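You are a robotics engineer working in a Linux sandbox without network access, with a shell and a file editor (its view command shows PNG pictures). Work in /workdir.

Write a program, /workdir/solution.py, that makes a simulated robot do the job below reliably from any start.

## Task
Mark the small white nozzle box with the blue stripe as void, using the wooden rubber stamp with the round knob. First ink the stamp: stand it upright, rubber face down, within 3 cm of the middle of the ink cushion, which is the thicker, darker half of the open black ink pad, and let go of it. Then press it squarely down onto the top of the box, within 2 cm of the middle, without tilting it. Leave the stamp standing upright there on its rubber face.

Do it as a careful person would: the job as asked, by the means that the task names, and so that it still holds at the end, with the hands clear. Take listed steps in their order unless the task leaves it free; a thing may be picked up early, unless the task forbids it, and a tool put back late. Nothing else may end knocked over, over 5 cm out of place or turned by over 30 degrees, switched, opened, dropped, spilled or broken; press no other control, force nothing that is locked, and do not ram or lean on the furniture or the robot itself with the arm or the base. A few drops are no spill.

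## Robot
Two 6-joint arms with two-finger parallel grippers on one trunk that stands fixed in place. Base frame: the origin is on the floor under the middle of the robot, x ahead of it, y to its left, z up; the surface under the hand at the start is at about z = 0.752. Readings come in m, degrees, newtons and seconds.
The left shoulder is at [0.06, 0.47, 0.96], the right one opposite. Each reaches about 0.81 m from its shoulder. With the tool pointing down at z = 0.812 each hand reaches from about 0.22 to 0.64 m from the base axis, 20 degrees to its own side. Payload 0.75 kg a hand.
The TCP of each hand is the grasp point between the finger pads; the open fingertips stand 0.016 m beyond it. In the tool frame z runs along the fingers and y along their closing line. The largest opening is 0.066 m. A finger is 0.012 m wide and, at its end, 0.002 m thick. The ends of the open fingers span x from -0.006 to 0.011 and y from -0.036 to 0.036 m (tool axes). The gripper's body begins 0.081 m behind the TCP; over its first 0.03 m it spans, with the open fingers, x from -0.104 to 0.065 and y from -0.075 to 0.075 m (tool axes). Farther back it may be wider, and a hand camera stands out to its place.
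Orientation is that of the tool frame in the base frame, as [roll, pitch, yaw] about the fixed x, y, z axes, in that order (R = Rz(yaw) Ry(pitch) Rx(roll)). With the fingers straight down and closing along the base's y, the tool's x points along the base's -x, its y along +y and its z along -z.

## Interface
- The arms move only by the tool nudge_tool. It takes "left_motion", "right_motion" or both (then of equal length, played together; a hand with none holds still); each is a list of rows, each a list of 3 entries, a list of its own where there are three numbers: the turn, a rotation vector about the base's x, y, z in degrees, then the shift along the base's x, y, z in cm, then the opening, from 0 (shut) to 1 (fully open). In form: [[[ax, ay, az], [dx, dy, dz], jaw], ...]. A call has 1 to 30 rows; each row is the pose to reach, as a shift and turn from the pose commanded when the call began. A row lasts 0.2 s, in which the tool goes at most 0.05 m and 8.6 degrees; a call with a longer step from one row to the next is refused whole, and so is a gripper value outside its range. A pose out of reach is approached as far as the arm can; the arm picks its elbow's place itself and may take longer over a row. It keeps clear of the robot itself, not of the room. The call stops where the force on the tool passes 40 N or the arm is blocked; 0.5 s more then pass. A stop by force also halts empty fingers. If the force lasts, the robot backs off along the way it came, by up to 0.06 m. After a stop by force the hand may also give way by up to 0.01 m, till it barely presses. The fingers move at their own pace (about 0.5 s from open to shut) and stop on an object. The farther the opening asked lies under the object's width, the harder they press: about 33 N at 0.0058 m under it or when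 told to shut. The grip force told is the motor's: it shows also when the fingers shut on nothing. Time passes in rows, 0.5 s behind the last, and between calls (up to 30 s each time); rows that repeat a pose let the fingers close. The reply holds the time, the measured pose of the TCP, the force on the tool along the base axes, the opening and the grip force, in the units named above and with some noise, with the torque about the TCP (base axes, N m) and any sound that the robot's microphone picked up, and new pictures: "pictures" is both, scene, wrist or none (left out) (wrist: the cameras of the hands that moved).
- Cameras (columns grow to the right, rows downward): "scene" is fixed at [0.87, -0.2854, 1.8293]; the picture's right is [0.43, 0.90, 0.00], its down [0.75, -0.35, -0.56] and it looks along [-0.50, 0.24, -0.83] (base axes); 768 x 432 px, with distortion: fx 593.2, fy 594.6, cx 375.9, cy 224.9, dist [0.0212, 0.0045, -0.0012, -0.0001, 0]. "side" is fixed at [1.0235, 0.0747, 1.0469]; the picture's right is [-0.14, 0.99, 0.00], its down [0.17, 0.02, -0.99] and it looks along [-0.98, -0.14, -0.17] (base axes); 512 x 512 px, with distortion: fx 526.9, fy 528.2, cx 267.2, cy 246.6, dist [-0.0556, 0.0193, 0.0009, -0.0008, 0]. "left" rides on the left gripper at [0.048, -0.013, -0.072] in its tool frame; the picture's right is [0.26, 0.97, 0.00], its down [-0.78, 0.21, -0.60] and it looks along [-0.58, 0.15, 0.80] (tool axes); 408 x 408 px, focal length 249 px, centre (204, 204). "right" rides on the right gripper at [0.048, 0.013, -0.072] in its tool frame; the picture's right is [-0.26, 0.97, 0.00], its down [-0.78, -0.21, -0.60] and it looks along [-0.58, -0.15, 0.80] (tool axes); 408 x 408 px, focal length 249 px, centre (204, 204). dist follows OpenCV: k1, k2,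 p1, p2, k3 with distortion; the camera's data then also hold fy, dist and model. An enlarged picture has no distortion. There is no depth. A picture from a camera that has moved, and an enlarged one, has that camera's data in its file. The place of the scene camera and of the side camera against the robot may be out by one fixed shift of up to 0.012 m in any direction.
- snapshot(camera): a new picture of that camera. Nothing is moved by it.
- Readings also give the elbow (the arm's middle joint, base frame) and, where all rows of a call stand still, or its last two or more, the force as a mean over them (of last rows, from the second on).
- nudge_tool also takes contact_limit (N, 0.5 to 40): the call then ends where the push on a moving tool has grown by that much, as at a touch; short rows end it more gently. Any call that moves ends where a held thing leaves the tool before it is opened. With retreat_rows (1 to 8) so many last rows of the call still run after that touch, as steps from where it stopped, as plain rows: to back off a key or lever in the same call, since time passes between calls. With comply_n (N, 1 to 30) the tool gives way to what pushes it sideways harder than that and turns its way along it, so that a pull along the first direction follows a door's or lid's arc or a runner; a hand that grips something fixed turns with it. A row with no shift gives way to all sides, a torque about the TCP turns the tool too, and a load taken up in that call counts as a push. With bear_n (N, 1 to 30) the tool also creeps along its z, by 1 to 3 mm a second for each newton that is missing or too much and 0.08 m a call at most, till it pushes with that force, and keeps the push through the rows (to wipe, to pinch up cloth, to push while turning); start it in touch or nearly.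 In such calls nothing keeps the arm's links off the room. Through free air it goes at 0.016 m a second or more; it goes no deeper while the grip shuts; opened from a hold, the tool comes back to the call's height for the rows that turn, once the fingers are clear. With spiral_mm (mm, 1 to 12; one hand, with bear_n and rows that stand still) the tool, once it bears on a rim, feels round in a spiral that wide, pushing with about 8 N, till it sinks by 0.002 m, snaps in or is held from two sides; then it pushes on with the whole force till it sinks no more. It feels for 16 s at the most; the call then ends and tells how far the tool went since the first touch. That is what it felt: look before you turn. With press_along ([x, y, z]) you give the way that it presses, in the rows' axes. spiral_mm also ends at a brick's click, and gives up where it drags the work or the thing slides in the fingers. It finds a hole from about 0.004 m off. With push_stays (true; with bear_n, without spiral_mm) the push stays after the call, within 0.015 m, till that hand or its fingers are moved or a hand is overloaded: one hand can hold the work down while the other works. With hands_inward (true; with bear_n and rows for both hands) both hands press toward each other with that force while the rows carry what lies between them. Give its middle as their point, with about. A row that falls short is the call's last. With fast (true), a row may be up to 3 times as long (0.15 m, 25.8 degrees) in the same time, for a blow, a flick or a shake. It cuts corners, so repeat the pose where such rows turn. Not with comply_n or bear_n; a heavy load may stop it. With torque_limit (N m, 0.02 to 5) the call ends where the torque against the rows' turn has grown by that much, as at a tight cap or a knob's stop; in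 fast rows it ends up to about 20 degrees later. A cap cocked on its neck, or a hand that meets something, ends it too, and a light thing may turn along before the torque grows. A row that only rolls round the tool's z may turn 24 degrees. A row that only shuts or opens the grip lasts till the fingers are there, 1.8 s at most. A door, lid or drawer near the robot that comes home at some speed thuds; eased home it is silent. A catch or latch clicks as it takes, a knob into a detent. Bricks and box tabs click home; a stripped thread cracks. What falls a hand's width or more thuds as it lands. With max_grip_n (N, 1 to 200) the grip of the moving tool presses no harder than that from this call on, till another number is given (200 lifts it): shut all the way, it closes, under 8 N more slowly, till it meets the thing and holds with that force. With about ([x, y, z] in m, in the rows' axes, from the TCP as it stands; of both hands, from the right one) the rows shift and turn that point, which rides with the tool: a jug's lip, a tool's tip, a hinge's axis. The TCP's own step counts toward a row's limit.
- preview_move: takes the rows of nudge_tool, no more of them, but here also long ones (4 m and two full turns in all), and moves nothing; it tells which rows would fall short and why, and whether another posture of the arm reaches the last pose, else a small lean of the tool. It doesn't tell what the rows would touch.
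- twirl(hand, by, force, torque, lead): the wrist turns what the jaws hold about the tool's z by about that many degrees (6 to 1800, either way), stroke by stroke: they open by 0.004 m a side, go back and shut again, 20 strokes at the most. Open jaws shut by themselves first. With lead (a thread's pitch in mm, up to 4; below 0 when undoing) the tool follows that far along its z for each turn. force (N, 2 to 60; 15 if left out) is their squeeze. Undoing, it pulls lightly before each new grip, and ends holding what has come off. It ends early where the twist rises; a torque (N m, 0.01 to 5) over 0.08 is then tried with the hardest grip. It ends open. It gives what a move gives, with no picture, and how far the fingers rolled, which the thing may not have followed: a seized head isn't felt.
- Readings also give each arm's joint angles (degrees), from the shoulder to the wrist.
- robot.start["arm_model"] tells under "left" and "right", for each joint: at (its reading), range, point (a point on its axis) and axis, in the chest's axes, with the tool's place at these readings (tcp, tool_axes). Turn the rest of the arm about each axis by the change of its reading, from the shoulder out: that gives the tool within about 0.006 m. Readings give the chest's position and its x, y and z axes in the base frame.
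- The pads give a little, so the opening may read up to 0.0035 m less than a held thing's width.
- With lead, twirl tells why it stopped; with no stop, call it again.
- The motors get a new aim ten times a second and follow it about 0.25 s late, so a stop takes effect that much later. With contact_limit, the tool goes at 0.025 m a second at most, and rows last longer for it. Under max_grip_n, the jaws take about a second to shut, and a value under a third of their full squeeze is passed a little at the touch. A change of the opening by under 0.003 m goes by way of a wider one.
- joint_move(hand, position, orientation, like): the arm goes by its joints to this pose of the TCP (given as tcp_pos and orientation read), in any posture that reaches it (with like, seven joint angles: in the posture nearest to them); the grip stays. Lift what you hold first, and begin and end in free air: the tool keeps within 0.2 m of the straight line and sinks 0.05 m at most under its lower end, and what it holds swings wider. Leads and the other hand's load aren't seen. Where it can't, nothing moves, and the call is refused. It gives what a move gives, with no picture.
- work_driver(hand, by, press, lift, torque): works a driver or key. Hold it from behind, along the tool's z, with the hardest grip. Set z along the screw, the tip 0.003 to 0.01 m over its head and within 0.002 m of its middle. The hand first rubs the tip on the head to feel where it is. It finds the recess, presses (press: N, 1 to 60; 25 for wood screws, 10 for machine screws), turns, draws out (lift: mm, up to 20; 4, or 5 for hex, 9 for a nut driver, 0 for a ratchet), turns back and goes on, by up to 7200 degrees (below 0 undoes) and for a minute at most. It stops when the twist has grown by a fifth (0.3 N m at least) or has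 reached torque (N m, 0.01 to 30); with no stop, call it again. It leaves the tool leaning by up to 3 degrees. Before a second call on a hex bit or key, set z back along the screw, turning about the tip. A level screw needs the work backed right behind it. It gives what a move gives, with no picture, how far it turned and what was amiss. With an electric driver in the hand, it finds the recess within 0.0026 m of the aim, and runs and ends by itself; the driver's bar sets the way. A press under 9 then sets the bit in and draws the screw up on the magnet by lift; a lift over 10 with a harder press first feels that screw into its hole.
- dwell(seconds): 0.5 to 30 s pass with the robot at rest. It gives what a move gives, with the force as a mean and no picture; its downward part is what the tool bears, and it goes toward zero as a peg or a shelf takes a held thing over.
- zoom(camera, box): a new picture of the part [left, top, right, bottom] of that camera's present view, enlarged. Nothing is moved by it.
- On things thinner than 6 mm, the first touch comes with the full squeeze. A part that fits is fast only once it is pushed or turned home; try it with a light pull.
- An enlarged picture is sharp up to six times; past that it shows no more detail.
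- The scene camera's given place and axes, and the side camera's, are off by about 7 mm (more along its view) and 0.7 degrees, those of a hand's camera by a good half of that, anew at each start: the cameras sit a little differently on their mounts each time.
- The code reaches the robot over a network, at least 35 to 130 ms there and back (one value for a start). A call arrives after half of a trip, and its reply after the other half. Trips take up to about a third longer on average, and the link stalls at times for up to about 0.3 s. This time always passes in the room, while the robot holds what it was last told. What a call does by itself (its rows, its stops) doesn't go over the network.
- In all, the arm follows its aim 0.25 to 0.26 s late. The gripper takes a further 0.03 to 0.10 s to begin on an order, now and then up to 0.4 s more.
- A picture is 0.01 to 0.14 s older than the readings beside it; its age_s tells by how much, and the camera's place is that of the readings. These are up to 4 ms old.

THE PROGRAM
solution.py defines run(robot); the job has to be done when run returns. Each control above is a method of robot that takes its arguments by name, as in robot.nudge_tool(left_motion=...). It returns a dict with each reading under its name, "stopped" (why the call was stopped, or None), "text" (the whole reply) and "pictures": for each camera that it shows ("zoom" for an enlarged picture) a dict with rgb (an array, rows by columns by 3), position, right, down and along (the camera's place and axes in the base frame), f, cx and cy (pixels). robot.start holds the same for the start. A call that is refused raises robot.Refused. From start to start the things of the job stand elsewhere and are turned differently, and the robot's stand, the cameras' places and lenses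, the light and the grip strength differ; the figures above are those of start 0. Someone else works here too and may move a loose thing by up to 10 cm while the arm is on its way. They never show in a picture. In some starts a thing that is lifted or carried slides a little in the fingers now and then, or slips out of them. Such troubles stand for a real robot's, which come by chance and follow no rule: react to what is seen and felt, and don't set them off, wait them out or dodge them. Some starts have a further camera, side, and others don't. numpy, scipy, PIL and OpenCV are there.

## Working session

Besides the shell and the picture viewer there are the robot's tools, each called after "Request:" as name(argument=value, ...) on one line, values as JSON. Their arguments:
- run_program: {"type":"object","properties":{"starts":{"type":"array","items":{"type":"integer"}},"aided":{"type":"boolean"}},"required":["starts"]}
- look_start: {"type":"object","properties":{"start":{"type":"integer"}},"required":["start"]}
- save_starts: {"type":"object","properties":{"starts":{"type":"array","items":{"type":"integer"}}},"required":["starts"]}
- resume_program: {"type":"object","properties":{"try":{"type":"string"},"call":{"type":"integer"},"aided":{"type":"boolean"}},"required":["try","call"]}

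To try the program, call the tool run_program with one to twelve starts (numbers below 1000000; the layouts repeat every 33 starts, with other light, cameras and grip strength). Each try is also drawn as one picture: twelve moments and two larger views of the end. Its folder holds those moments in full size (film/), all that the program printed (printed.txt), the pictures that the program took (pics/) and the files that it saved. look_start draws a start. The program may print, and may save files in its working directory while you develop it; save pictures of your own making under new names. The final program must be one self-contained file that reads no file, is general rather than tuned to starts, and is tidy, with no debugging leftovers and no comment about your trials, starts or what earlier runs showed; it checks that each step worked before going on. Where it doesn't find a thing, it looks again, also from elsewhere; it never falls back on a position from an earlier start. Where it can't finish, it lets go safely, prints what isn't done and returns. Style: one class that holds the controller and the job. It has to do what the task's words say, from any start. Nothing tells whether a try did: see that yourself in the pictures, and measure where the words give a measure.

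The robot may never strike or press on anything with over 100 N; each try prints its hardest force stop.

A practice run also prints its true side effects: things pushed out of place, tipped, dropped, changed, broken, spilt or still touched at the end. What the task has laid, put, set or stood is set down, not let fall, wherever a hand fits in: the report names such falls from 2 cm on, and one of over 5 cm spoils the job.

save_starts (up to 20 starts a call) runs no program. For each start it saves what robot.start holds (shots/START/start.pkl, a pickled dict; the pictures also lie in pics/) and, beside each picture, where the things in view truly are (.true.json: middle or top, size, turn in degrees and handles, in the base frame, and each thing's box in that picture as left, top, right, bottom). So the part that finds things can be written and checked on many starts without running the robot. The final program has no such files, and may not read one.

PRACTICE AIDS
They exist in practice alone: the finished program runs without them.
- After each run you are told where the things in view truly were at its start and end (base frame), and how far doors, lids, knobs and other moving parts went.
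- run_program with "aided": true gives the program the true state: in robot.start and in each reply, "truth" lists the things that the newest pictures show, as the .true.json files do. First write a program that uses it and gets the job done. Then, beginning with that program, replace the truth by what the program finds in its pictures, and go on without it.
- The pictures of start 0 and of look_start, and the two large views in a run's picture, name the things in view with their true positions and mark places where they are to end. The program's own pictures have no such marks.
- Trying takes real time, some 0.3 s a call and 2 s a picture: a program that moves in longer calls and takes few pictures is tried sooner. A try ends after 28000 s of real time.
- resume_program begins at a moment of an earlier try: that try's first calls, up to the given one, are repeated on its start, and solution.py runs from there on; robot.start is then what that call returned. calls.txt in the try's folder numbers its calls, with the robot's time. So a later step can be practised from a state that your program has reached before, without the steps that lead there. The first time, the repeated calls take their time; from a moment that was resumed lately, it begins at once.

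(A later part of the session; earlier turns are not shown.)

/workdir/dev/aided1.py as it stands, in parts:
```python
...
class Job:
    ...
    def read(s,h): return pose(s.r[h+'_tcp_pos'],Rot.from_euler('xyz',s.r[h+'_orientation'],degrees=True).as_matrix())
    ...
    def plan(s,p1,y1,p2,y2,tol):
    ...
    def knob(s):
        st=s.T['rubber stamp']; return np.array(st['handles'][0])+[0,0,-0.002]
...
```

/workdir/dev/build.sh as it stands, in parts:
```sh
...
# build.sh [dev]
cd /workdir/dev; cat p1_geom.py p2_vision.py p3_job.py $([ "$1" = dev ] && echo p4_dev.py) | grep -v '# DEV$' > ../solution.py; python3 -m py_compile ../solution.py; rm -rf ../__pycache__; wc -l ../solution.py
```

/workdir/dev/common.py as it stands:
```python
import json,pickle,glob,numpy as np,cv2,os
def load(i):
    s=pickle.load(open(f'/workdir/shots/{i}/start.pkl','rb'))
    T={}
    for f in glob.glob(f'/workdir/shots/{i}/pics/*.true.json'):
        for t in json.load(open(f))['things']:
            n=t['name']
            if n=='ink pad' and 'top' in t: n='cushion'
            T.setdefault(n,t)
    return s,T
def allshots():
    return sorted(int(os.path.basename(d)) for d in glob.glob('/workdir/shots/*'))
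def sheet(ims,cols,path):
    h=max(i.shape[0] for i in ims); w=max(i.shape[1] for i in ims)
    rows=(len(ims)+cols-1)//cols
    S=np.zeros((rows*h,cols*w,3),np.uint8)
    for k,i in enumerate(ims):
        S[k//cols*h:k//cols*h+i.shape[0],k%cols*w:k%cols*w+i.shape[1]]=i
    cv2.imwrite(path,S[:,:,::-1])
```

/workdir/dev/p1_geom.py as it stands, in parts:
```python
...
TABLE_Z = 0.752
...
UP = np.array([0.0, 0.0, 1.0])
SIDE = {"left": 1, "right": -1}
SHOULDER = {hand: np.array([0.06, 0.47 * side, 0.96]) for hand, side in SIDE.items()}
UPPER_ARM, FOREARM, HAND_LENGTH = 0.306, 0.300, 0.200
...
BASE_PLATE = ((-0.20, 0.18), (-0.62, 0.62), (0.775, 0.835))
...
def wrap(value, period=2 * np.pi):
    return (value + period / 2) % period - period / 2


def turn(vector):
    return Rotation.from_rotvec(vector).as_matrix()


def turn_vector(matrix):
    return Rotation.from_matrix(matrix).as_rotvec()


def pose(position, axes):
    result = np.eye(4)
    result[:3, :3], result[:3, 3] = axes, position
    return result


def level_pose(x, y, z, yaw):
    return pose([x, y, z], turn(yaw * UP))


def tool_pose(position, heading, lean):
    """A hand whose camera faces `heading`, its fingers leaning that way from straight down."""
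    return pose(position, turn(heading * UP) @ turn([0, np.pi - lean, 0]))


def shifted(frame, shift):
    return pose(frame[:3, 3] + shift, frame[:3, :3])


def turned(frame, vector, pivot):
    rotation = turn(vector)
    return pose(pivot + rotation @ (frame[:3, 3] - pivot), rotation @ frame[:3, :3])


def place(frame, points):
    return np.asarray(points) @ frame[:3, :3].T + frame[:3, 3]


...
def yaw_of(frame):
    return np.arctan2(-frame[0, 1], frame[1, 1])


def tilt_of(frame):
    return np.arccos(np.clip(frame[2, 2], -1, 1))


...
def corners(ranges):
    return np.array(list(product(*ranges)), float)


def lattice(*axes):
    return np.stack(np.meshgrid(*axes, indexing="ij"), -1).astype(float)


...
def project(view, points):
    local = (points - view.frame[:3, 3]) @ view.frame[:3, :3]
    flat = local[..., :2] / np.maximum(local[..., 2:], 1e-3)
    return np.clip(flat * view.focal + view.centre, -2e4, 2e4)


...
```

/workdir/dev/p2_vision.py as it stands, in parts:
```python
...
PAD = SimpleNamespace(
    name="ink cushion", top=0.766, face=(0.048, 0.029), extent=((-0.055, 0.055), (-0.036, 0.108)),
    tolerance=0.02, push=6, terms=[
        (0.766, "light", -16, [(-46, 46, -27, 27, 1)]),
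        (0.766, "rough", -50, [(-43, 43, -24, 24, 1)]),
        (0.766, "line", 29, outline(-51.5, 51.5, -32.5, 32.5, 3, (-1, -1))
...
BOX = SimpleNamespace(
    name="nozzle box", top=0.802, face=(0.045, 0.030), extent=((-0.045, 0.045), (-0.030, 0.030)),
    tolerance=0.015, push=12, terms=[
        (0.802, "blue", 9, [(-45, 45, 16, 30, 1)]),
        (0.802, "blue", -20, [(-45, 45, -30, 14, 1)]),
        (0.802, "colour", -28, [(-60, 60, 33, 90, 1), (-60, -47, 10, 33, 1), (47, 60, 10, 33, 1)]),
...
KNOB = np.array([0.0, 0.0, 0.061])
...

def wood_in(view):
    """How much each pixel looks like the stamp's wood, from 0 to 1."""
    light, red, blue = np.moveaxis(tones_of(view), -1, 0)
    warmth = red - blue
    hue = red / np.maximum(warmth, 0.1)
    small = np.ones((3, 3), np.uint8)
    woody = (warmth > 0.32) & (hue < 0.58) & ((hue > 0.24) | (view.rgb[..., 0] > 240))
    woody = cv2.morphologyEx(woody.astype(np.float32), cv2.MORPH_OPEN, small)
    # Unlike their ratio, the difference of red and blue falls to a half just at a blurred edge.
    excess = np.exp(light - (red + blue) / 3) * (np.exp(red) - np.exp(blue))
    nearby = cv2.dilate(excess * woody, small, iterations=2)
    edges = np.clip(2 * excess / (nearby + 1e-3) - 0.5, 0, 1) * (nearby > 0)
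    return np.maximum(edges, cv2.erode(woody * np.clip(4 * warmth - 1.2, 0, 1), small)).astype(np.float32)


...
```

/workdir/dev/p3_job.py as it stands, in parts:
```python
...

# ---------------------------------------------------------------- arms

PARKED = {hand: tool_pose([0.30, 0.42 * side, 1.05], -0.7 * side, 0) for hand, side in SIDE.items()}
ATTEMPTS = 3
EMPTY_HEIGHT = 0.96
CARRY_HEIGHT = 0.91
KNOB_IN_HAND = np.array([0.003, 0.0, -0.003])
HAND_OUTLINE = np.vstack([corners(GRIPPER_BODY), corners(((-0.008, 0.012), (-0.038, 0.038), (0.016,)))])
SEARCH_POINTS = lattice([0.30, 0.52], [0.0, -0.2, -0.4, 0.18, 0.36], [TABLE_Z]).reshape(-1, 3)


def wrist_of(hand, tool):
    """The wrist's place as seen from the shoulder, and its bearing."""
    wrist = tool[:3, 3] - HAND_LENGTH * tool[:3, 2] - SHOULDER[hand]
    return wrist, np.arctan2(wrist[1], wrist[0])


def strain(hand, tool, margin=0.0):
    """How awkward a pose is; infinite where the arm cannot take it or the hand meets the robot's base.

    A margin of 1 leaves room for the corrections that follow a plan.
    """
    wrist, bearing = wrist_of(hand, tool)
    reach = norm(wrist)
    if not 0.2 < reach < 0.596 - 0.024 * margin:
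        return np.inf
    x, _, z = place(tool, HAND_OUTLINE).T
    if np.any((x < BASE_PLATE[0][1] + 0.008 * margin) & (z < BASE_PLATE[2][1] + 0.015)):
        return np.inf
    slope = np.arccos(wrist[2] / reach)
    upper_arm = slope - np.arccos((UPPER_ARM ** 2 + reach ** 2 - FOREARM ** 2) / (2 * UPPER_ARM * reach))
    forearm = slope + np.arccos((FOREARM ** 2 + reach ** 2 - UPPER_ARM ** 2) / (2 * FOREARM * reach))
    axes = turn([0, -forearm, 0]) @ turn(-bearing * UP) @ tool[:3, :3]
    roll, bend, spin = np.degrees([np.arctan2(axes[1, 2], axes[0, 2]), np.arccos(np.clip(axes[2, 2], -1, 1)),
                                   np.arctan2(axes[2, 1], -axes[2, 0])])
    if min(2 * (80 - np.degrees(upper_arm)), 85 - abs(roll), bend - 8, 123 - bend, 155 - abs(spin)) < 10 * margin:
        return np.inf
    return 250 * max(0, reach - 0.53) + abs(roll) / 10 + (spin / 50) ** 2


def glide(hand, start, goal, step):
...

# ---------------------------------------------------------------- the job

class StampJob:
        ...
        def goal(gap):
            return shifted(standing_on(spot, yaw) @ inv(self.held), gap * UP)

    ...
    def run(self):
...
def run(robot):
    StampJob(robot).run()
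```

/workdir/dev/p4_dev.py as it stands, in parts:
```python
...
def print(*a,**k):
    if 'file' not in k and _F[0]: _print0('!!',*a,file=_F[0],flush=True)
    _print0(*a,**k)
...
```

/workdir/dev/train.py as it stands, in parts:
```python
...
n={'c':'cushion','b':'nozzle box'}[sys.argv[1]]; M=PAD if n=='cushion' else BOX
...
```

```bash
cd /workdir/dev && python3 - <<'E'
import glob,re,numpy as np
for d in sorted(glob.glob('/workdir/runs/009_*')+glob.glob('/workdir/runs/010_*')):
    T=open(d+'/trace.txt').read()
    F=[np.linalg.norm(eval(f)) for f in re.findall(r' F(\[\S+\])',T)]
    z=[eval(p)[2] for dd,p in re.findall(r' d(\[\S+\]) -> (\[\S+\]) F\S+ w2',T) if np.hypot(*eval(dd)[:2])>50]
    pr=re.findall(r'PRESS.*\n.*\n.*\n.*\n\s+fit_stamp (\S+) \S+ (\S+)',T)
    print(d[14:],'maxF %.0f'%max(F),'carry z',z[:8],pr)
E
grep -n -A32 'STAMP_ON nozzle' ../runs/010_start112/trace.txt | cut -c1-130 | head -5; awk '/STAMP_ON nozzle/{f=1} f' ../runs/010_start112/trace.txt | grep -E 'find_|view|^[A-Z]' | cut -c1-110; (OMP_NUM_THREADS=1 python3 train.py b; OMP_NUM_THREADS=1 python3 train.py c) > tr.log 2>&1 &
```

```text
009_start100 maxF 25 carry z [932, 902, 923, 922] [('[422,-199,762]', 't1.6'), ('[416,-337,803]', 't0.9')]
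009_start101 maxF 27 carry z [923, 925, 937, 909] [('[489,-114,769]', 't1.1'), ('[304,-239,800]', 't1.7')]
009_start102 maxF 31 carry z [946, 910, 931, 918] [('[466,-168,764]', 't0.8'), ('[291,-248,802]', 't0.8')]
009_start103 maxF 25 carry z [940] []
009_start104 maxF 25 carry z [919, 913, 918, 920] [('[284,4,767]', 't0.3'), ('[374,-152,802]', 't1.0')]
009_start105 maxF 23 carry z [941, 903, 920, 912] [('[315,-96,766]', 't2.2'), ('[407,-357,802]', 't1.6')]
010_start106 maxF 28 carry z [934, 918, 925, 918] [('[460,-22,767]', 't3.5'), ('[537,-257,800]', 't1.2')]
010_start107 maxF 27 carry z [916, 898, 928, 923] [('[367,32,757]', 't1.9'), ('[459,-118,801]', 't2.6')]
010_start108 maxF 27 carry z [937, 909, 918, 918] [('[446,-236,768]', 't0.7'), ('[440,-408,800]', 't0.7')]
010_start109 maxF 28 carry z [946, 911, 928, 910] [('[354,-244,765]', 't1.5'), ('[280,-365,803]', 't2.0')]
010_start110 maxF 27 carry z [927, 937, 924] [('[347,-9,767]', 't1.1'), ('[357,-211,800]', 't1.8')]
010_start111 maxF 32 carry z [920, 924, 957, 960, 904, 908, 916, 907] [('[442,98,769]', 't1.1')]
010_start112 maxF 30 carry z [926, 911, 933, 917] [('[378,-80,765]', 't1.2'), ('[210,-270,801]', 't2.5')]
010_start136 maxF 17 carry z [] []
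80:STAMP_ON nozzle box
81-SEEK_FLAT nozzle box
82-  #38 zoom {'camera': 'scene', 'box': [0, 144, 696, 432]}
83-    view15 scene (435, 768, 3)
84-    find_flat box h0.52 [413,-582,802] y-120 t0.0 m6.5 sh0.38 (2.9s)
STAMP_ON nozzle box
SEEK_FLAT nozzle box
    view15 scene (435, 768, 3)
    find_flat box h0.52 [413,-582,802] y-120 t0.0 m6.5 sh0.38 (2.9s)
    view16 r grid None err [-1,7,-10] [0,-3,1]
    find_flat box h0.15 [542,-522,802] y-0 t0.0 m6.9 sh0.25 (0.8s)
    view17 r grid None err [-1,7,-10] [0,-3,1]
    find_flat box h0.15 [440,-492,802] y90 t0.0 m1.0 sh0.05 (0.9s)
    view18 scene (435, 768, 3)
    find_flat box h0.52 [209,-255,802] y-90 t0.0 m22.2 sh1.00 (3.0s)
    view19 r grid 96 err [-8,11,-6] [2,-1,1]
    find_flat box h0.15 [206,-270,802] y-90 t0.0 m11.6 sh0.94 (0.8s)
SEEK_STAMP
    view20 r grid 111 err [-7,11,-5] [2,-1,1]
    find_stamp [379,-78,766] y110 t0.1 ov0.90 sh1.00 (1.2s)
PICK
    view21 r grid 90 err [-6,10,-5] [2,-1,1]
    view22 r grid 76 err [-6,10,-5] [2,-1,1]
    view23 r grid 53 err [-6,11,-5] [2,-1,1]
    view24 r grid 27 err [-6,10,-5] [2,-1,1]
SEEK_FLAT nozzle box
    view25 r grid 40 err [-9,15,-1] [2,0,0]
    find_flat box h0.15 [206,-270,802] y-90 t0.0 m19.4 sh0.95 (0.9s)
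HOVER nozzle box
    view26 r grid 44 err [-6,12,-4] [2,-1,1]
    find_flat box h0.01 [212,-270,802] y-90 t0.0 m1.0 sh0.35 (0.1s)
    view27 r grid 37 err [-6,12,-5] [2,-1,0]
    find_flat box h0.01 [203,-270,802] y-90 t0.0 m1.0 sh0.33 (0.1s)
PRESS nozzle box
    view28 r grid 31 err [-6,11,-4] [2,-1,0]
LET_GO
SEEK_STAMP
    view29 r grid 90 err [-7,11,-6] [2,-1,1]
    find_stamp [207,-270,803] y90 t0.0 ov0.88 sh1.00 (1.3s)
    find_flat box h0.12 [207,-270,802] y-90 t0.0 m8.9 sh0.44 (1.7s)
!! calls 74 views 30 cpu 47
```

```bash
cd /workdir/dev && python3 - <<'E'
import glob,re,numpy as np
# jump in the hand error between a low view and the view before it, by grid count
for d in sorted(glob.glob('/workdir/runs/009_*')+glob.glob('/workdir/runs/010_*')):
    T=open(d+'/trace.txt').read()
    if '111' in d: continue
    for blk in re.findall(r'HOVER.*?LET_GO',T,re.S):
        print(d[-3:],' | '.join(f"{c} {a}{b}" for c,a,b in re.findall(r'grid (\S+) err (\S+) (\S+)',blk)))
E
```

```text
100 21 [-2,-3,-3][-3,-1,2] | 20 [-2,-3,-3][-3,-1,2] | 11 [-7,1,-7][-2,-2,1]
100 33 [-2,-4,-1][-3,0,2] | 29 [-3,-3,-2][-3,0,2] | 26 [-3,-2,-1][-3,0,2]
101 None [6,0,-5][-1,0,1] | 14 [5,-1,-3][-1,1,2] | 12 [4,-4,0][-1,1,2]
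101 26 [5,1,-4][-1,1,1] | 23 [5,1,-4][-1,0,2] | 21 [5,0,-4][-1,1,1]
102 16 [-6,-6,1][1,4,-1] | 16 [-4,-5,1][1,4,-1] | 16 [-6,-6,1][1,3,-1] | 15 [-7,-6,0][1,3,-1] | None [-6,-6,1][1,3,-1]
102 46 [-5,-10,-3][0,3,-2] | 42 [-5,-10,-3][0,3,-2] | 41 [-5,-11,-3][0,3,-2]
104 None [-2,0,-4][-2,3,3] | None [-2,0,-4][-2,3,3] | None [-2,0,-4][-2,3,3]
104 45 [0,0,-4][-1,-1,4] | 45 [0,-1,-4][-1,-1,4] | 39 [0,-1,-5][-1,-1,4]
105 None [3,-2,-1][1,0,-1] | None [3,-2,-1][1,0,-1] | None [3,-2,-1][1,0,-1]
105 35 [5,-4,-2][0,-1,-2] | 38 [4,-4,-2][-1,-1,-2] | 34 [4,-4,-1][-1,-1,-2]
106 31 [1,3,-7][1,-2,1] | 17 [1,3,-7][1,-2,1] | None [1,3,-7][1,-2,1] | 17 [1,3,-6][1,-2,1] | 14 [2,3,-6][1,-2,1] | 12 [2,4,-5][1,-2,1]
106 16 [7,9,-5][-1,0,-2] | 20 [7,9,-5][-1,0,-2] | 19 [7,8,-5][0,0,-2]
107 29 [0,-1,-4][0,-1,2] | 19 [0,-1,-4][0,-1,2] | 16 [9,-9,-13][-1,-2,2]
107 29 [1,6,-3][1,1,1] | 21 [1,6,-3][1,1,1] | 23 [1,5,-2][1,1,1] | 17 [1,4,-2][1,1,1]
108 29 [-7,0,-4][0,0,3] | 19 [-6,-1,-3][0,0,3] | 12 [-4,-6,1][0,0,3]
108 22 [-4,0,-5][-1,1,3] | 19 [-3,-1,-5][-1,1,3] | 22 [-4,0,-5][-1,1,3]
109 21 [-4,3,-2][-4,-3,6] | 19 [-4,1,-2][-4,-3,6] | 15 [-5,2,-2][-3,-3,6] | None [-5,2,-2][-3,-3,6]
109 None [7,-11,-1][-5,-4,2] | None [7,-11,-1][-5,-4,2] | None [7,-11,-1][-5,-4,2]
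110 27 [-3,-1,-2][0,3,1] | 23 [-4,-1,-1][0,3,2] | 16 [-4,-1,-1][1,2,1]
110 43 [-4,-4,-7][-3,-2,1] | 38 [-6,-4,-7][-3,-2,1] | 31 [-6,-4,-6][-3,-2,1]
112 25 [-1,2,-5][1,-1,1] | 17 [-1,2,-5][1,-1,1] | 14 [-1,1,-5][1,-1,1]
112 44 [-6,12,-4][2,-1,1] | 37 [-6,12,-5][2,-1,0] | 31 [-6,11,-4][2,-1,0]
```

```bash
cd /workdir/dev && cat tr.log t_plan.py; cp p3_job.py p3_old.py; python3 - <<'E'
s=open('p3_job.py').read()
a=s.index('# ---------------------------------------------------------------- arms'); b=s.index('# ---------------------------------------------------------------- the job')
new='''# ---------------------------------------------------------------- arms

PARKED = {hand: tool_pose([0.30, 0.42 * side, 1.05], -0.7 * side, 0) for hand, side in SIDE.items()}
EMPTY_HEIGHT = 0.96
CARRY_HEIGHT = 0.915
EASY_LEAN = np.radians(38)
FINGER_ENDS = corners(((-0.008, 0.012), (-0.038, 0.038), (0.016,)))
BODY_POINTS = np.vstack([lattice([-0.104, -0.02, 0.065], [-0.075, 0, 0.075], [-0.081, -0.14]).reshape(-1, 3),
                         [0.068, 0, -0.062]])


def wrist_of(hand, tool):
    """The wrist's place as seen from the shoulder, and its bearing."""
    wrist = tool[:3, 3] - HAND_LENGTH * tool[:3, 2] - SHOULDER[hand]
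    return wrist, np.arctan2(wrist[1], wrist[0])


def has_room(tool, margin, obstacles):
    """Whether the hand clears the table, the robot's base and obstacles given as (place, radius)."""
    body = place(tool, BODY_POINTS)
    x, y, z = np.vstack([body, place(tool, FINGER_ENDS)]).T
    if np.any((x < BASE_PLATE[0][1] + 0.008 * margin) & (z < BASE_PLATE[2][1] + 0.015)):
        return False
    if np.abs(y).max() > 0.63 or body[:, 2].min() < TABLE_Z + 0.015:
        return False
    return not any(np.any((norm(body[:, :2] - top[:2], axis=1) < radius) & (body[:, 2] < top[2] + 0.006))
                   for top, radius in obstacles)


def strain(hand, tool, margin=0.0, obstacles=()):
    """How awkward a pose is; infinite where the arm cannot take it or has no room.

    A margin of 1 leaves room for the corrections that follow a plan.
    """
    wrist, bearing = wrist_of(hand, tool)
    reach = norm(wrist)
    if not 0.2 < reach < 0.596 - 0.024 * margin or SIDE[hand] * wrist[1] > 0.12:
        return np.inf
    slope = np.arccos(wrist[2] / reach)
    upper_arm = slope - np.arccos((UPPER_ARM ** 2 + reach ** 2 - FOREARM ** 2) / (2 * UPPER_ARM * reach))
    forearm = slope + np.arccos((FOREARM ** 2 + reach ** 2 - UPPER_ARM ** 2) / (2 * FOREARM * reach))
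    axes = turn([0, -forearm, 0]) @ turn(-bearing * UP) @ tool[:3, :3]
    roll, spin = np.degrees([np.arctan2(axes[1, 2], axes[0, 2]), np.arctan2(axes[2, 1], -axes[2, 0])])
    bend = np.degrees(tilt_of(axes))
    slack = min(2 * (80 - np.degrees(upper_arm)), 85 - abs(roll), bend - 8, 123 - bend, 160 - abs(spin))
    if slack < 10 * margin or not has_room(tool, margin, obstacles):
        return np.inf
    return 250 * max(0, reach - 0.53) + abs(roll) / 10 + (spin / 50) ** 2


def glide(hand, start, goal, step):
    """Poses from start to goal: the wrist goes straight, the hand turns the way its joints allow."""
    def heading(tool):
        bearing = wrist_of(hand, tool)[1]
        return bearing + wrap(yaw_of(tool) - bearing)

    first, last = heading(start), heading(goal)
    rest = turn(-first * UP) @ start[:3, :3]
    tip = turn_vector(turn(-last * UP) @ goal[:3, :3] @ rest.T)
    way = goal[:3, 3] - start[:3, 3]
    count = int(1.5 * max(norm(way) / step, (abs(last - first) + norm(tip)) / 0.13)) + 1
    poses = []
    for even in np.linspace(0, 1, count + 1):
        share = even / 2 + (1 - np.cos(np.pi * even)) / 4
        axes = turn((first + share * (last - first)) * UP) @ turn(share * tip) @ rest
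        swing = axes[:, 2] - (1 - share) * start[:3, 2] - share * goal[:3, 2]
        poses.append(pose(start[:3, 3] + share * way + HAND_LENGTH * swing * [1, 1, 0], axes))
    return poses


def at_height(tool, z):
    return shifted(tool, (z - tool[2, 3]) * UP)


def lean_of(tool):
    return np.pi - tilt_of(tool)


def spun(frame, angle):
    """A pose turned about the vertical through its own origin."""
    return turned(frame, angle * UP, frame[:3, 3])


def best_placing(hand, held, spot, margin=0.0, obstacles=()):
    """The cost of the easiest way to set the held stamp on a spot, and by how much to spin it there."""
    best = (np.inf, None)
    for skew in np.radians(np.arange(-30, 31, 10) if lies(spot) else np.arange(-180, 180, 10)):
        tool = spun(spot, skew) @ inv(held)
        cost = strain(hand, tool, margin, obstacles) + 20 * np.sin(skew) ** 2 + 30 * lean_of(tool) ** 2
        if cost < best[0] and strain(hand, at_height(tool, CARRY_HEIGHT), margin / 2) < np.inf:
            best = (cost, skew)
    return best


def grasps_of(stamp):
    """Hand poses at the knob. A lying stamp is pinched across its handle, and nearer the fingertips."""
    if lies(stamp):
        headings = np.arctan2(stamp[1, 2], stamp[0, 2]) + np.array([0, np.pi])
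        leans, knob_in_hand = np.arange(-40, 46, 5), [0.003, 0.0, 0.005]
    else:
        headings = np.radians(np.arange(-180, 180, 10))
        leans, knob_in_hand = [0, 10, 18, 25, 31, 37, 43, 49], [0.003, 0.0, -0.003]
    for lean, heading in product(np.radians(leans), headings):
        tool = tool_pose(place(stamp, KNOB), heading, lean)
        yield shifted(tool, -tool[:3, :3] @ knob_in_hand)


def best_grasp(stamp, spot, obstacles=()):
    """The hand and its pose at the knob that take the stamp to a spot most easily; None if none does."""
    best, best_cost = None, np.inf
    for tool, hand in product(grasps_of(stamp), SIDE):
        cost = 30 * lean_of(tool) ** 2 + strain(hand, tool, 0.8, obstacles)
        if cost < best_cost and strain(hand, at_height(tool, CARRY_HEIGHT)) < np.inf:
            cost += best_placing(hand, inv(tool) @ stamp, spot, 1.0, obstacles)[0]
            if cost < best_cost:
                best, best_cost = SimpleNamespace(hand=hand, tool=tool, lean=lean_of(tool)), cost
    return best


'''
open('p3_job.py','w').write(s[:a]+new+s[b:])
s=open('p2_vision.py').read()
s=s.replace('''def wood_in(view):''','''def lies(stamp):
    return tilt_of(stamp) > 0.8


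def wood_in(view):''')
open('p2_vision.py','w').write(s)
E
cat > t_plan2.py <<'E'
from common import *
from p3_job import *
import time,sys
from multiprocessing import Pool
def L(p): return None if not p else round(np.degrees(p.lean))
def job(i):
    s,T=load(i); rs=np.random.RandomState(i)
    if not all(n in T for n in('rubber stamp','cushion','nozzle box')): return
    P=lambda t,z: level_pose(*(t.get('top') or t['centre'])[:2],z,np.radians(t['yaw']))
    S,C,B=P(T['rubber stamp'],TABLE_Z),P(T['cushion'],PAD.top),P(T['nozzle box'],BOX.top)
    M=level_pose(.33,0,TABLE_Z,0); o=[]
    t=time.time(); base=(L(best_grasp(S,C)),L(best_grasp(C,B))); t=time.time()-t
    for k in range(6):
        a=rs.uniform(0,7); d=rs.uniform(.04,.1)*np.array([np.cos(a),np.sin(a),0]); X=[S,C,B]; X[k%3]=shifted(X[k%3],d)
        if X[k%3][0,3]<.21: continue
        for u,v in((X[0],X[1]),(X[1],X[2])):
            p=L(best_grasp(u,v))
            if p is None or p>38: o.append(('SCB'[k%3],'12'[u is X[1]],p,L(best_grasp(u,M)),L(best_grasp(M,v))))
    return i,base,round(t,1),o
if __name__=='__main__':
    with Pool(2) as Q:
        for r in Q.map(job,range(20),1): print(r)
E
OMP_NUM_THREADS=1 python3 t_plan2.py
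```

```text
from common import *
from p3_job import *
from tm import tpose
from multiprocessing import Pool
def d(st,sp):
    p=best_grasp(st,sp)
    if not p: return 'NONE',st
    y=best_placing(p[0],inv(p[1])@st,sp)[1]
    return f"{p[0][0]}{180-np.degrees(tilt_of(p[1])):.0f}/{abs(np.degrees(wrap(y-yaw_of(sp),np.pi))):.0f}",standing_on(sp,y)
def job(i):
    v=SimpleNamespace(T=load(i)[1]); rs=np.random.RandomState(i); o=f'{i}: '
    for k in range(7):
        P=[tpose(v,n) for n in('rubber stamp','cushion','nozzle box')]
        if k:
            a=rs.uniform(0,7); j=k%3; P[j]=shifted(P[j],0.09*np.array([np.cos(a),np.sin(a),0])); P[j][0,3]=max(P[j][0,3],0.22)
        a,st=d(P[0],P[1]); b,_=d(standing_on(P[1],yaw_of(st)),P[2]); o+=f'{a} {b} | '
    return o
if __name__=='__main__':
    with Pool(2) as P: print('\n'.join(P.map(job,range(20))))
(0, (10, 18), 2.3, [])
(1, (0, 0), 1.8, [])
(2, (10, 10), 1.8, [])
(3, (31, 0), 2.1, [('S', '1', 49, 10, 10)])
(4, (43, 18), 2.9, [('S', '1', 49, 10, 18), ('C', '1', 43, 0, 43), ('C', '2', 43, 43, 10), ('B', '1', 43, 0, 18), ('S', '1', 49, 10, 18), ('B', '1', 43, 0, 18)])
(5, (0, 0), 1.9, [])
(6, (18, 0), 0.9, [])
(7, (37, 18), 1.0, [('S', '1', 49, 49, 18)])
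(8, (0, 18), 1.4, [])
(9, (18, 0), 1.9, [])
(10, (25, 0), 0.9, [('S', '1', 49, 25, 10)])
(11, (10, 10), 1.5, [])
(12, (0, 37), 2.0, [('C', '2', None, 10, 10), ('C', '2', None, 10, 10)])
(13, (25, 0), 1.6, [])
(14, (10, 0), 1.1, [])
(15, (31, 0), 1.8, [])
(16, (31, 18), 2.3, [('C', '1', 43, 10, 43), ('C', '2', 49, 37, 10)])
(17, (31, 0), 1.2, [])
(18, (43, 43), 1.9, [('S', '1', 43, 10, 43), ('S', '2', 43, 43, 10), ('C', '1', None, 10, None), ('C', '2', None, None, 10), ('B', '1', 43, 10, 43), ('B', '2', 43, 43, 10), ('S', '1', 43, 10, 43), ('S', '2', 43, 43, 10), ('C', '1', None, 10, None), ('C', '2', 49, 49, 10), ('B', '1', 43, 10, 43), ('B', '2', 43, 43, 10)])
(19, (0, 0), 1.0, [])
```

```bash
cd /workdir/dev && sleep 200; cat tr.log; pgrep -fa train.py | head -3; ls -la tr_*.pkl
```

```text
276
-rw-r--r-- 1 agent agent 17486391 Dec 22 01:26 tr_b.pkl
-rw-r--r-- 1 agent agent 16097093 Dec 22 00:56 tr_c.pkl
```

```bash
cd /workdir/dev && cat tr.log; cat > t_doubt.py <<'E'
from common import *
from p2_vision import *
import sys
for c,M in(('b',BOX),('c',PAD)):
    R=pickle.load(open(f'tr_{c}.pkl','rb')); w=np.array([t[2] for t in M.terms],float)
    for lo,hi in((.15,.3),(.3,.5),(.5,.75),(.75,1.1)):
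        S=[r for r in R if r[1]!='scene' and lo<=r[3]<hi]
        P=np.array([(r[4]@w).max() for r in S]); N=np.array([(r[5]@w).max() for r in S]); G=np.array([(m@w).max() for r in S for m in r[7] if len(m)]); PG=np.array([max((r[4]@w).max(),(r[5]@w).max()) for r in S for m in r[7] if len(m)])
        doubt=lambda here,best:(here<=5)&((here<-1.5)|((best>5)&(best>here+3)))
        print(c,lo,len(S),'true',np.percentile(P,[0,5,25,50]).round(1),'false',np.percentile(N,[50,90,100]).round(1),'gone',np.percentile(G,[25,50,75,95,100]).round(1),'false doubt %.2f'%doubt(P,N).mean(),'caught %.2f'%doubt(G,PG).mean())
E
python3 t_doubt.py; OMP_NUM_THREADS=1 python3 fitw.py b | cut -c1-900;  OMP_NUM_THREADS=1 python3 fitw.py c | cut -c1-900
```

```text
276
b 0.15 19 true [0.5 0.5 2.8 4.3] false [3.2 4.6 4.8] gone [-8.5 -3.2  0.   1.1  3.9] false doubt 0.00 caught 0.71
b 0.3 50 true [-0.6  1.8  5.3  6.4] false [3.1 4.7 7.2] gone [-11.5  -4.9  -0.3   0.8   4.6] false doubt 0.00 caught 0.90
b 0.5 27 true [1.4 4.3 6.8 9.4] false [3.1 6.2 7.7] gone [-18.9 -11.9  -3.7   0.7   6.6] false doubt 0.00 caught 0.95
b 0.75 96 true [-11.8  -0.9  10.8  13.3] false [3.  5.4 9.2] gone [-23.9 -17.7  -7.9   0.    4. ] false doubt 0.05 caught 0.96
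c 0.15 34 true [0.5 3.4 6.7 8. ] false [6.  8.1 8.4] gone [-11.1  -3.5   0.    1.1   5.5] false doubt 0.00 caught 0.95
c 0.3 58 true [ 1.6  6.1  9.9 12.2] false [ 4.7  9.2 11.9] gone [-17.6  -9.   -2.5   1.    8.2] false doubt 0.00 caught 0.99
c 0.5 35 true [ 6.3  7.8  9.8 14.7] false [ 3.2  7.9 11.5] gone [-24.4 -14.5  -6.6   0.7   5.7] false doubt 0.00 caught 1.00
c 0.75 70 true [ 4.  11.9 15.3 19.1] false [3.5 7.2 9.4] gone [-26.7 -18.7  -9.8   0.3   7.6] false doubt 0.00 caught 0.99
old [  9. -20. -28.  14.   9.   6.  40. -30.]
scene 0.3 18 pos [4.5 6.4 8.8] neg [ 5.4  8.4 10.7] wrong 1 0
scene 0.7 66 pos [ 7.9 10.5 17. ] neg [ 5.   9.1 12.9] wrong 0 0
wrist 0.15 18 pos [0.5 1.  4.2] neg [3.2 4.6 4.8] wrong 6 2
wrist 0.3 74 pos [-0.6  3.1  6.8] neg [3.  5.2 7.7] wrong 6 1
wrist 0.7 100 pos [-11.8   3.   13.2] neg [3.  5.3 9.2] wrong 10 7
[('12.49', 'ri', 'low n', 0.2, 0.5, 2.1, [92, 20]), ('13.43', 'ri', 'hover', 0.23, 1.2, 3.9, [88, 178]), ('13.47', 'ri', 'low n', 0.2, 1.3, 2.6, [26, 88]), ('13.58', 'ri', 'after', 0.41, 3.1, 5.5, [115, 1]), ('9.58', 'sc', 'after', 0.49, 6.7, 7.3, [13, 180]), ('100.19', 'ri', 'empty', 0.19, 2.4, 2.7, [151, 80]), ('105.10', 'ri', 'held', 0.99, -11.8, 1.3, [112, 160]), ('107.11', 'le', 'held', 0.78, 3.6, 3.6, [39, 4]), ('107.12', 'le', 'held', 0.89, 3.1, 4.1, [43, 4]), ('107.13', 'le', 'held', 0.78, -0.6, 3.4, [41, 4]), ('107.24', 'ri', 'held', 0.22, 4.6, 4.8, [21, 4]), ('108.10', 'ri', 'held', 0.46, 2.2, 3.5, [116, 80]), ('108.25', 'ri', 'held', 0.48, 4.4, 4.5, [124, 180]), ('111.25', 'ri', 'held', 0.75, -7.9, 2.3, [108, 75])]
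new [11.0, -21.0, -34.0, 20.0, 13.0, 5.0, 42.0, -34.0]
scene 0.3 18 pos [ 5.6  7.1 10.5] neg [ 6.   9.1 12.5] wrong 1 0
scene 0.7 66 pos [ 9.4 12.4 20.3] neg [ 6.2 11.3 15.5] wrong 0 0
wrist 0.15 18 pos [1.  1.4 4.9] neg [3.9 5.5 6.5] wrong 5 1
wrist 0.3 74 pos [-1.   4.   7.8] neg [3.3 5.6 8.3] wrong 4 1
wrist 0.7 100 pos [-13.7   3.2  14.9] neg [ 3.2  6.5 11. ] wrong 11 7
[('12.49', 'ri', 'low n', 0.2, 1.0, 2.2, [92, 20]), ('13.43', 'ri', 'hover', 0.23, 2.6, 4.0, [88, 178]), ('13.47', 'ri', 'low n', 0.2, 1.6, 2.8, [26, 88]), ('13.58', 'ri', 'after', 0.41, 3.1, 5.6, [115, 1]), ('9.58', 'sc', 'after', 0.49, 7.6, 7.9, [13, 180]), ('105.10', 'ri', 'held', 0.99, -13.7, 1.6, [112, 160]), ('107.11', 'le', 'held', 0.78, 3.4, 3.9, [39, 4]), ('107.12', 'le', 'held', 0.89, 3.2, 4.5, [43, 4]), ('107.13', 'le', 'held', 0.78, -0.9, 3.4, [41, 4]), ('107.24', 'ri', 'held', 0.22, 5.2, 5.6, [21, 4]), ('108.10', 'ri', 'held', 0.46, 3.2, 3.9, [116, 80]), ('108.25', 'ri', 'held', 0.48, 4.7, 4.9, [124, 180]), ('111.25', 'ri', 'held', 0.75, -8.2, 2.7, [108, 75]), ('111.33', 'ri', 'held', 0.93, 0.9, 3.3, [72, 85])]
old [-16. -50.  29.  28. -14.   2.  13.]
scene 0.15 1 pos [8.3 8.3 8.3] neg [8.1 8.1 8.1] wrong 0 0
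scene 0.3 15 pos [ 9.1 10.8 14.8] neg [4.1 7.7 9.2] wrong 0 0
scene 0.7 75 pos [ 8.8 10.4 19.5] neg [1.5 4.4 6.6] wrong 0 0
wrist 0.15 33 pos [2.9 6.1 8.3] neg [6.1 8.1 8.4] wrong 4 0
wrist 0.3 89 pos [ 0.5  7.3 12.9] neg [ 4.6  8.9 11.9] wrong 3 2
wrist 0.7 75 pos [ 4.  12.1 18.4] neg [3.4 7.2 9.4] wrong 0 0
[('s4', 'ri', 'start', 0.77, 4.0, 3.4, [138, 178]), ('s16', 'ri', 'start', 0.27, 6.6, 7.9, [120, 57]), ('s34', 'le', 'start', 0.25, 5.8, 6.1, [83, 176]), ('s48', 'ri', 'start', 0.2, 7.8, 8.4, [26, 91]), ('1.43', 'ri', 'hover', 0.2, 6.7, 7.1, [28, 86]), ('11.18', 'le', 'low c', 0.3, 0.5, 3.8, [45, 92]), ('7.12', 'le', 'aside', 0.46, 1.6, 4.7, [26, 93]), ('101.7', 'ri', 'empty', 0.4, 5.4, 5.5, [85, 90])]
new [-17.0, -52.0, 29.0, 28.0, -14.0, 2.0, 13.0]
scene 0.15 1 pos [8.3 8.3 8.3] neg [8.1 8.1 8.1] wrong 0 0
scene 0.3 15 pos [ 9.1 10.9 14.9] neg [4.1 7.7 9.4] wrong 0 0
scene 0.7 75 pos [ 9.  10.6 19.7] neg [1.4 4.3 6.6] wrong 0 0
wrist 0.15 33 pos [2.8 6.3 8.3] neg [6.1 8.2 8.5] wrong 5 0
wrist 0.3 89 pos [ 0.3  7.3 12.9] neg [ 4.6  8.9 11.9] wrong 3 2
wrist 0.7 75 pos [ 3.8 12.  18.6] neg [3.5 7.2 9.4] wrong 0 0
[('s3', 'le', 'start', 0.17, 2.8, 2.9, [28, 94]), ('s4', 'ri', 'start', 0.77, 3.8, 3.4, [138, 178]), ('s16', 'ri', 'start', 0.27, 6.7, 7.9, [120, 57]), ('s34', 'le', 'start', 0.25, 5.8, 6.1, [83, 176]), ('s48', 'ri', 'start', 0.2, 7.9, 8.4, [26, 91]), ('1.43', 'ri', 'hover', 0.2, 6.7, 7.1, [28, 86]), ('11.18', 'le', 'low c', 0.3, 0.3, 3.7, [45, 92]), ('7.12', 'le', 'aside', 0.46, 1.5, 4.7, [26, 93]), ('101.7', 'ri', 'empty', 0.4, 5.2, 5.5, [85, 90])]
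```

```bash
cd /workdir/dev && python3 - <<'E'
from common import *
from p2_vision import *
ims=[]
for run,k,F in(('009_start105',10,(407,-357)),('010_start107',11,(459,-118)),('010_start107',13,(459,-118)),('010_start111',25,(398,-276)),('010_start111',33,(398,-276)),('010_start112',26,(206,-270))):
    v=pickle.load(open(f'../runs/{run}/views.pkl','rb'))[k]; im=v.rgb.copy()
    p=project(v,np.array([F[0]/1e3,F[1]/1e3,.802])); cv2.circle(im,tuple(p.astype(int).tolist()),4,(0,255,0),-1); cv2.putText(im,f'{run[-3:]}.{k}',(5,15),0,0.5,(255,255,0),1); ims.append(im)
sheet(ims,3,'s1.png')
E
```

```text
(no output)
```

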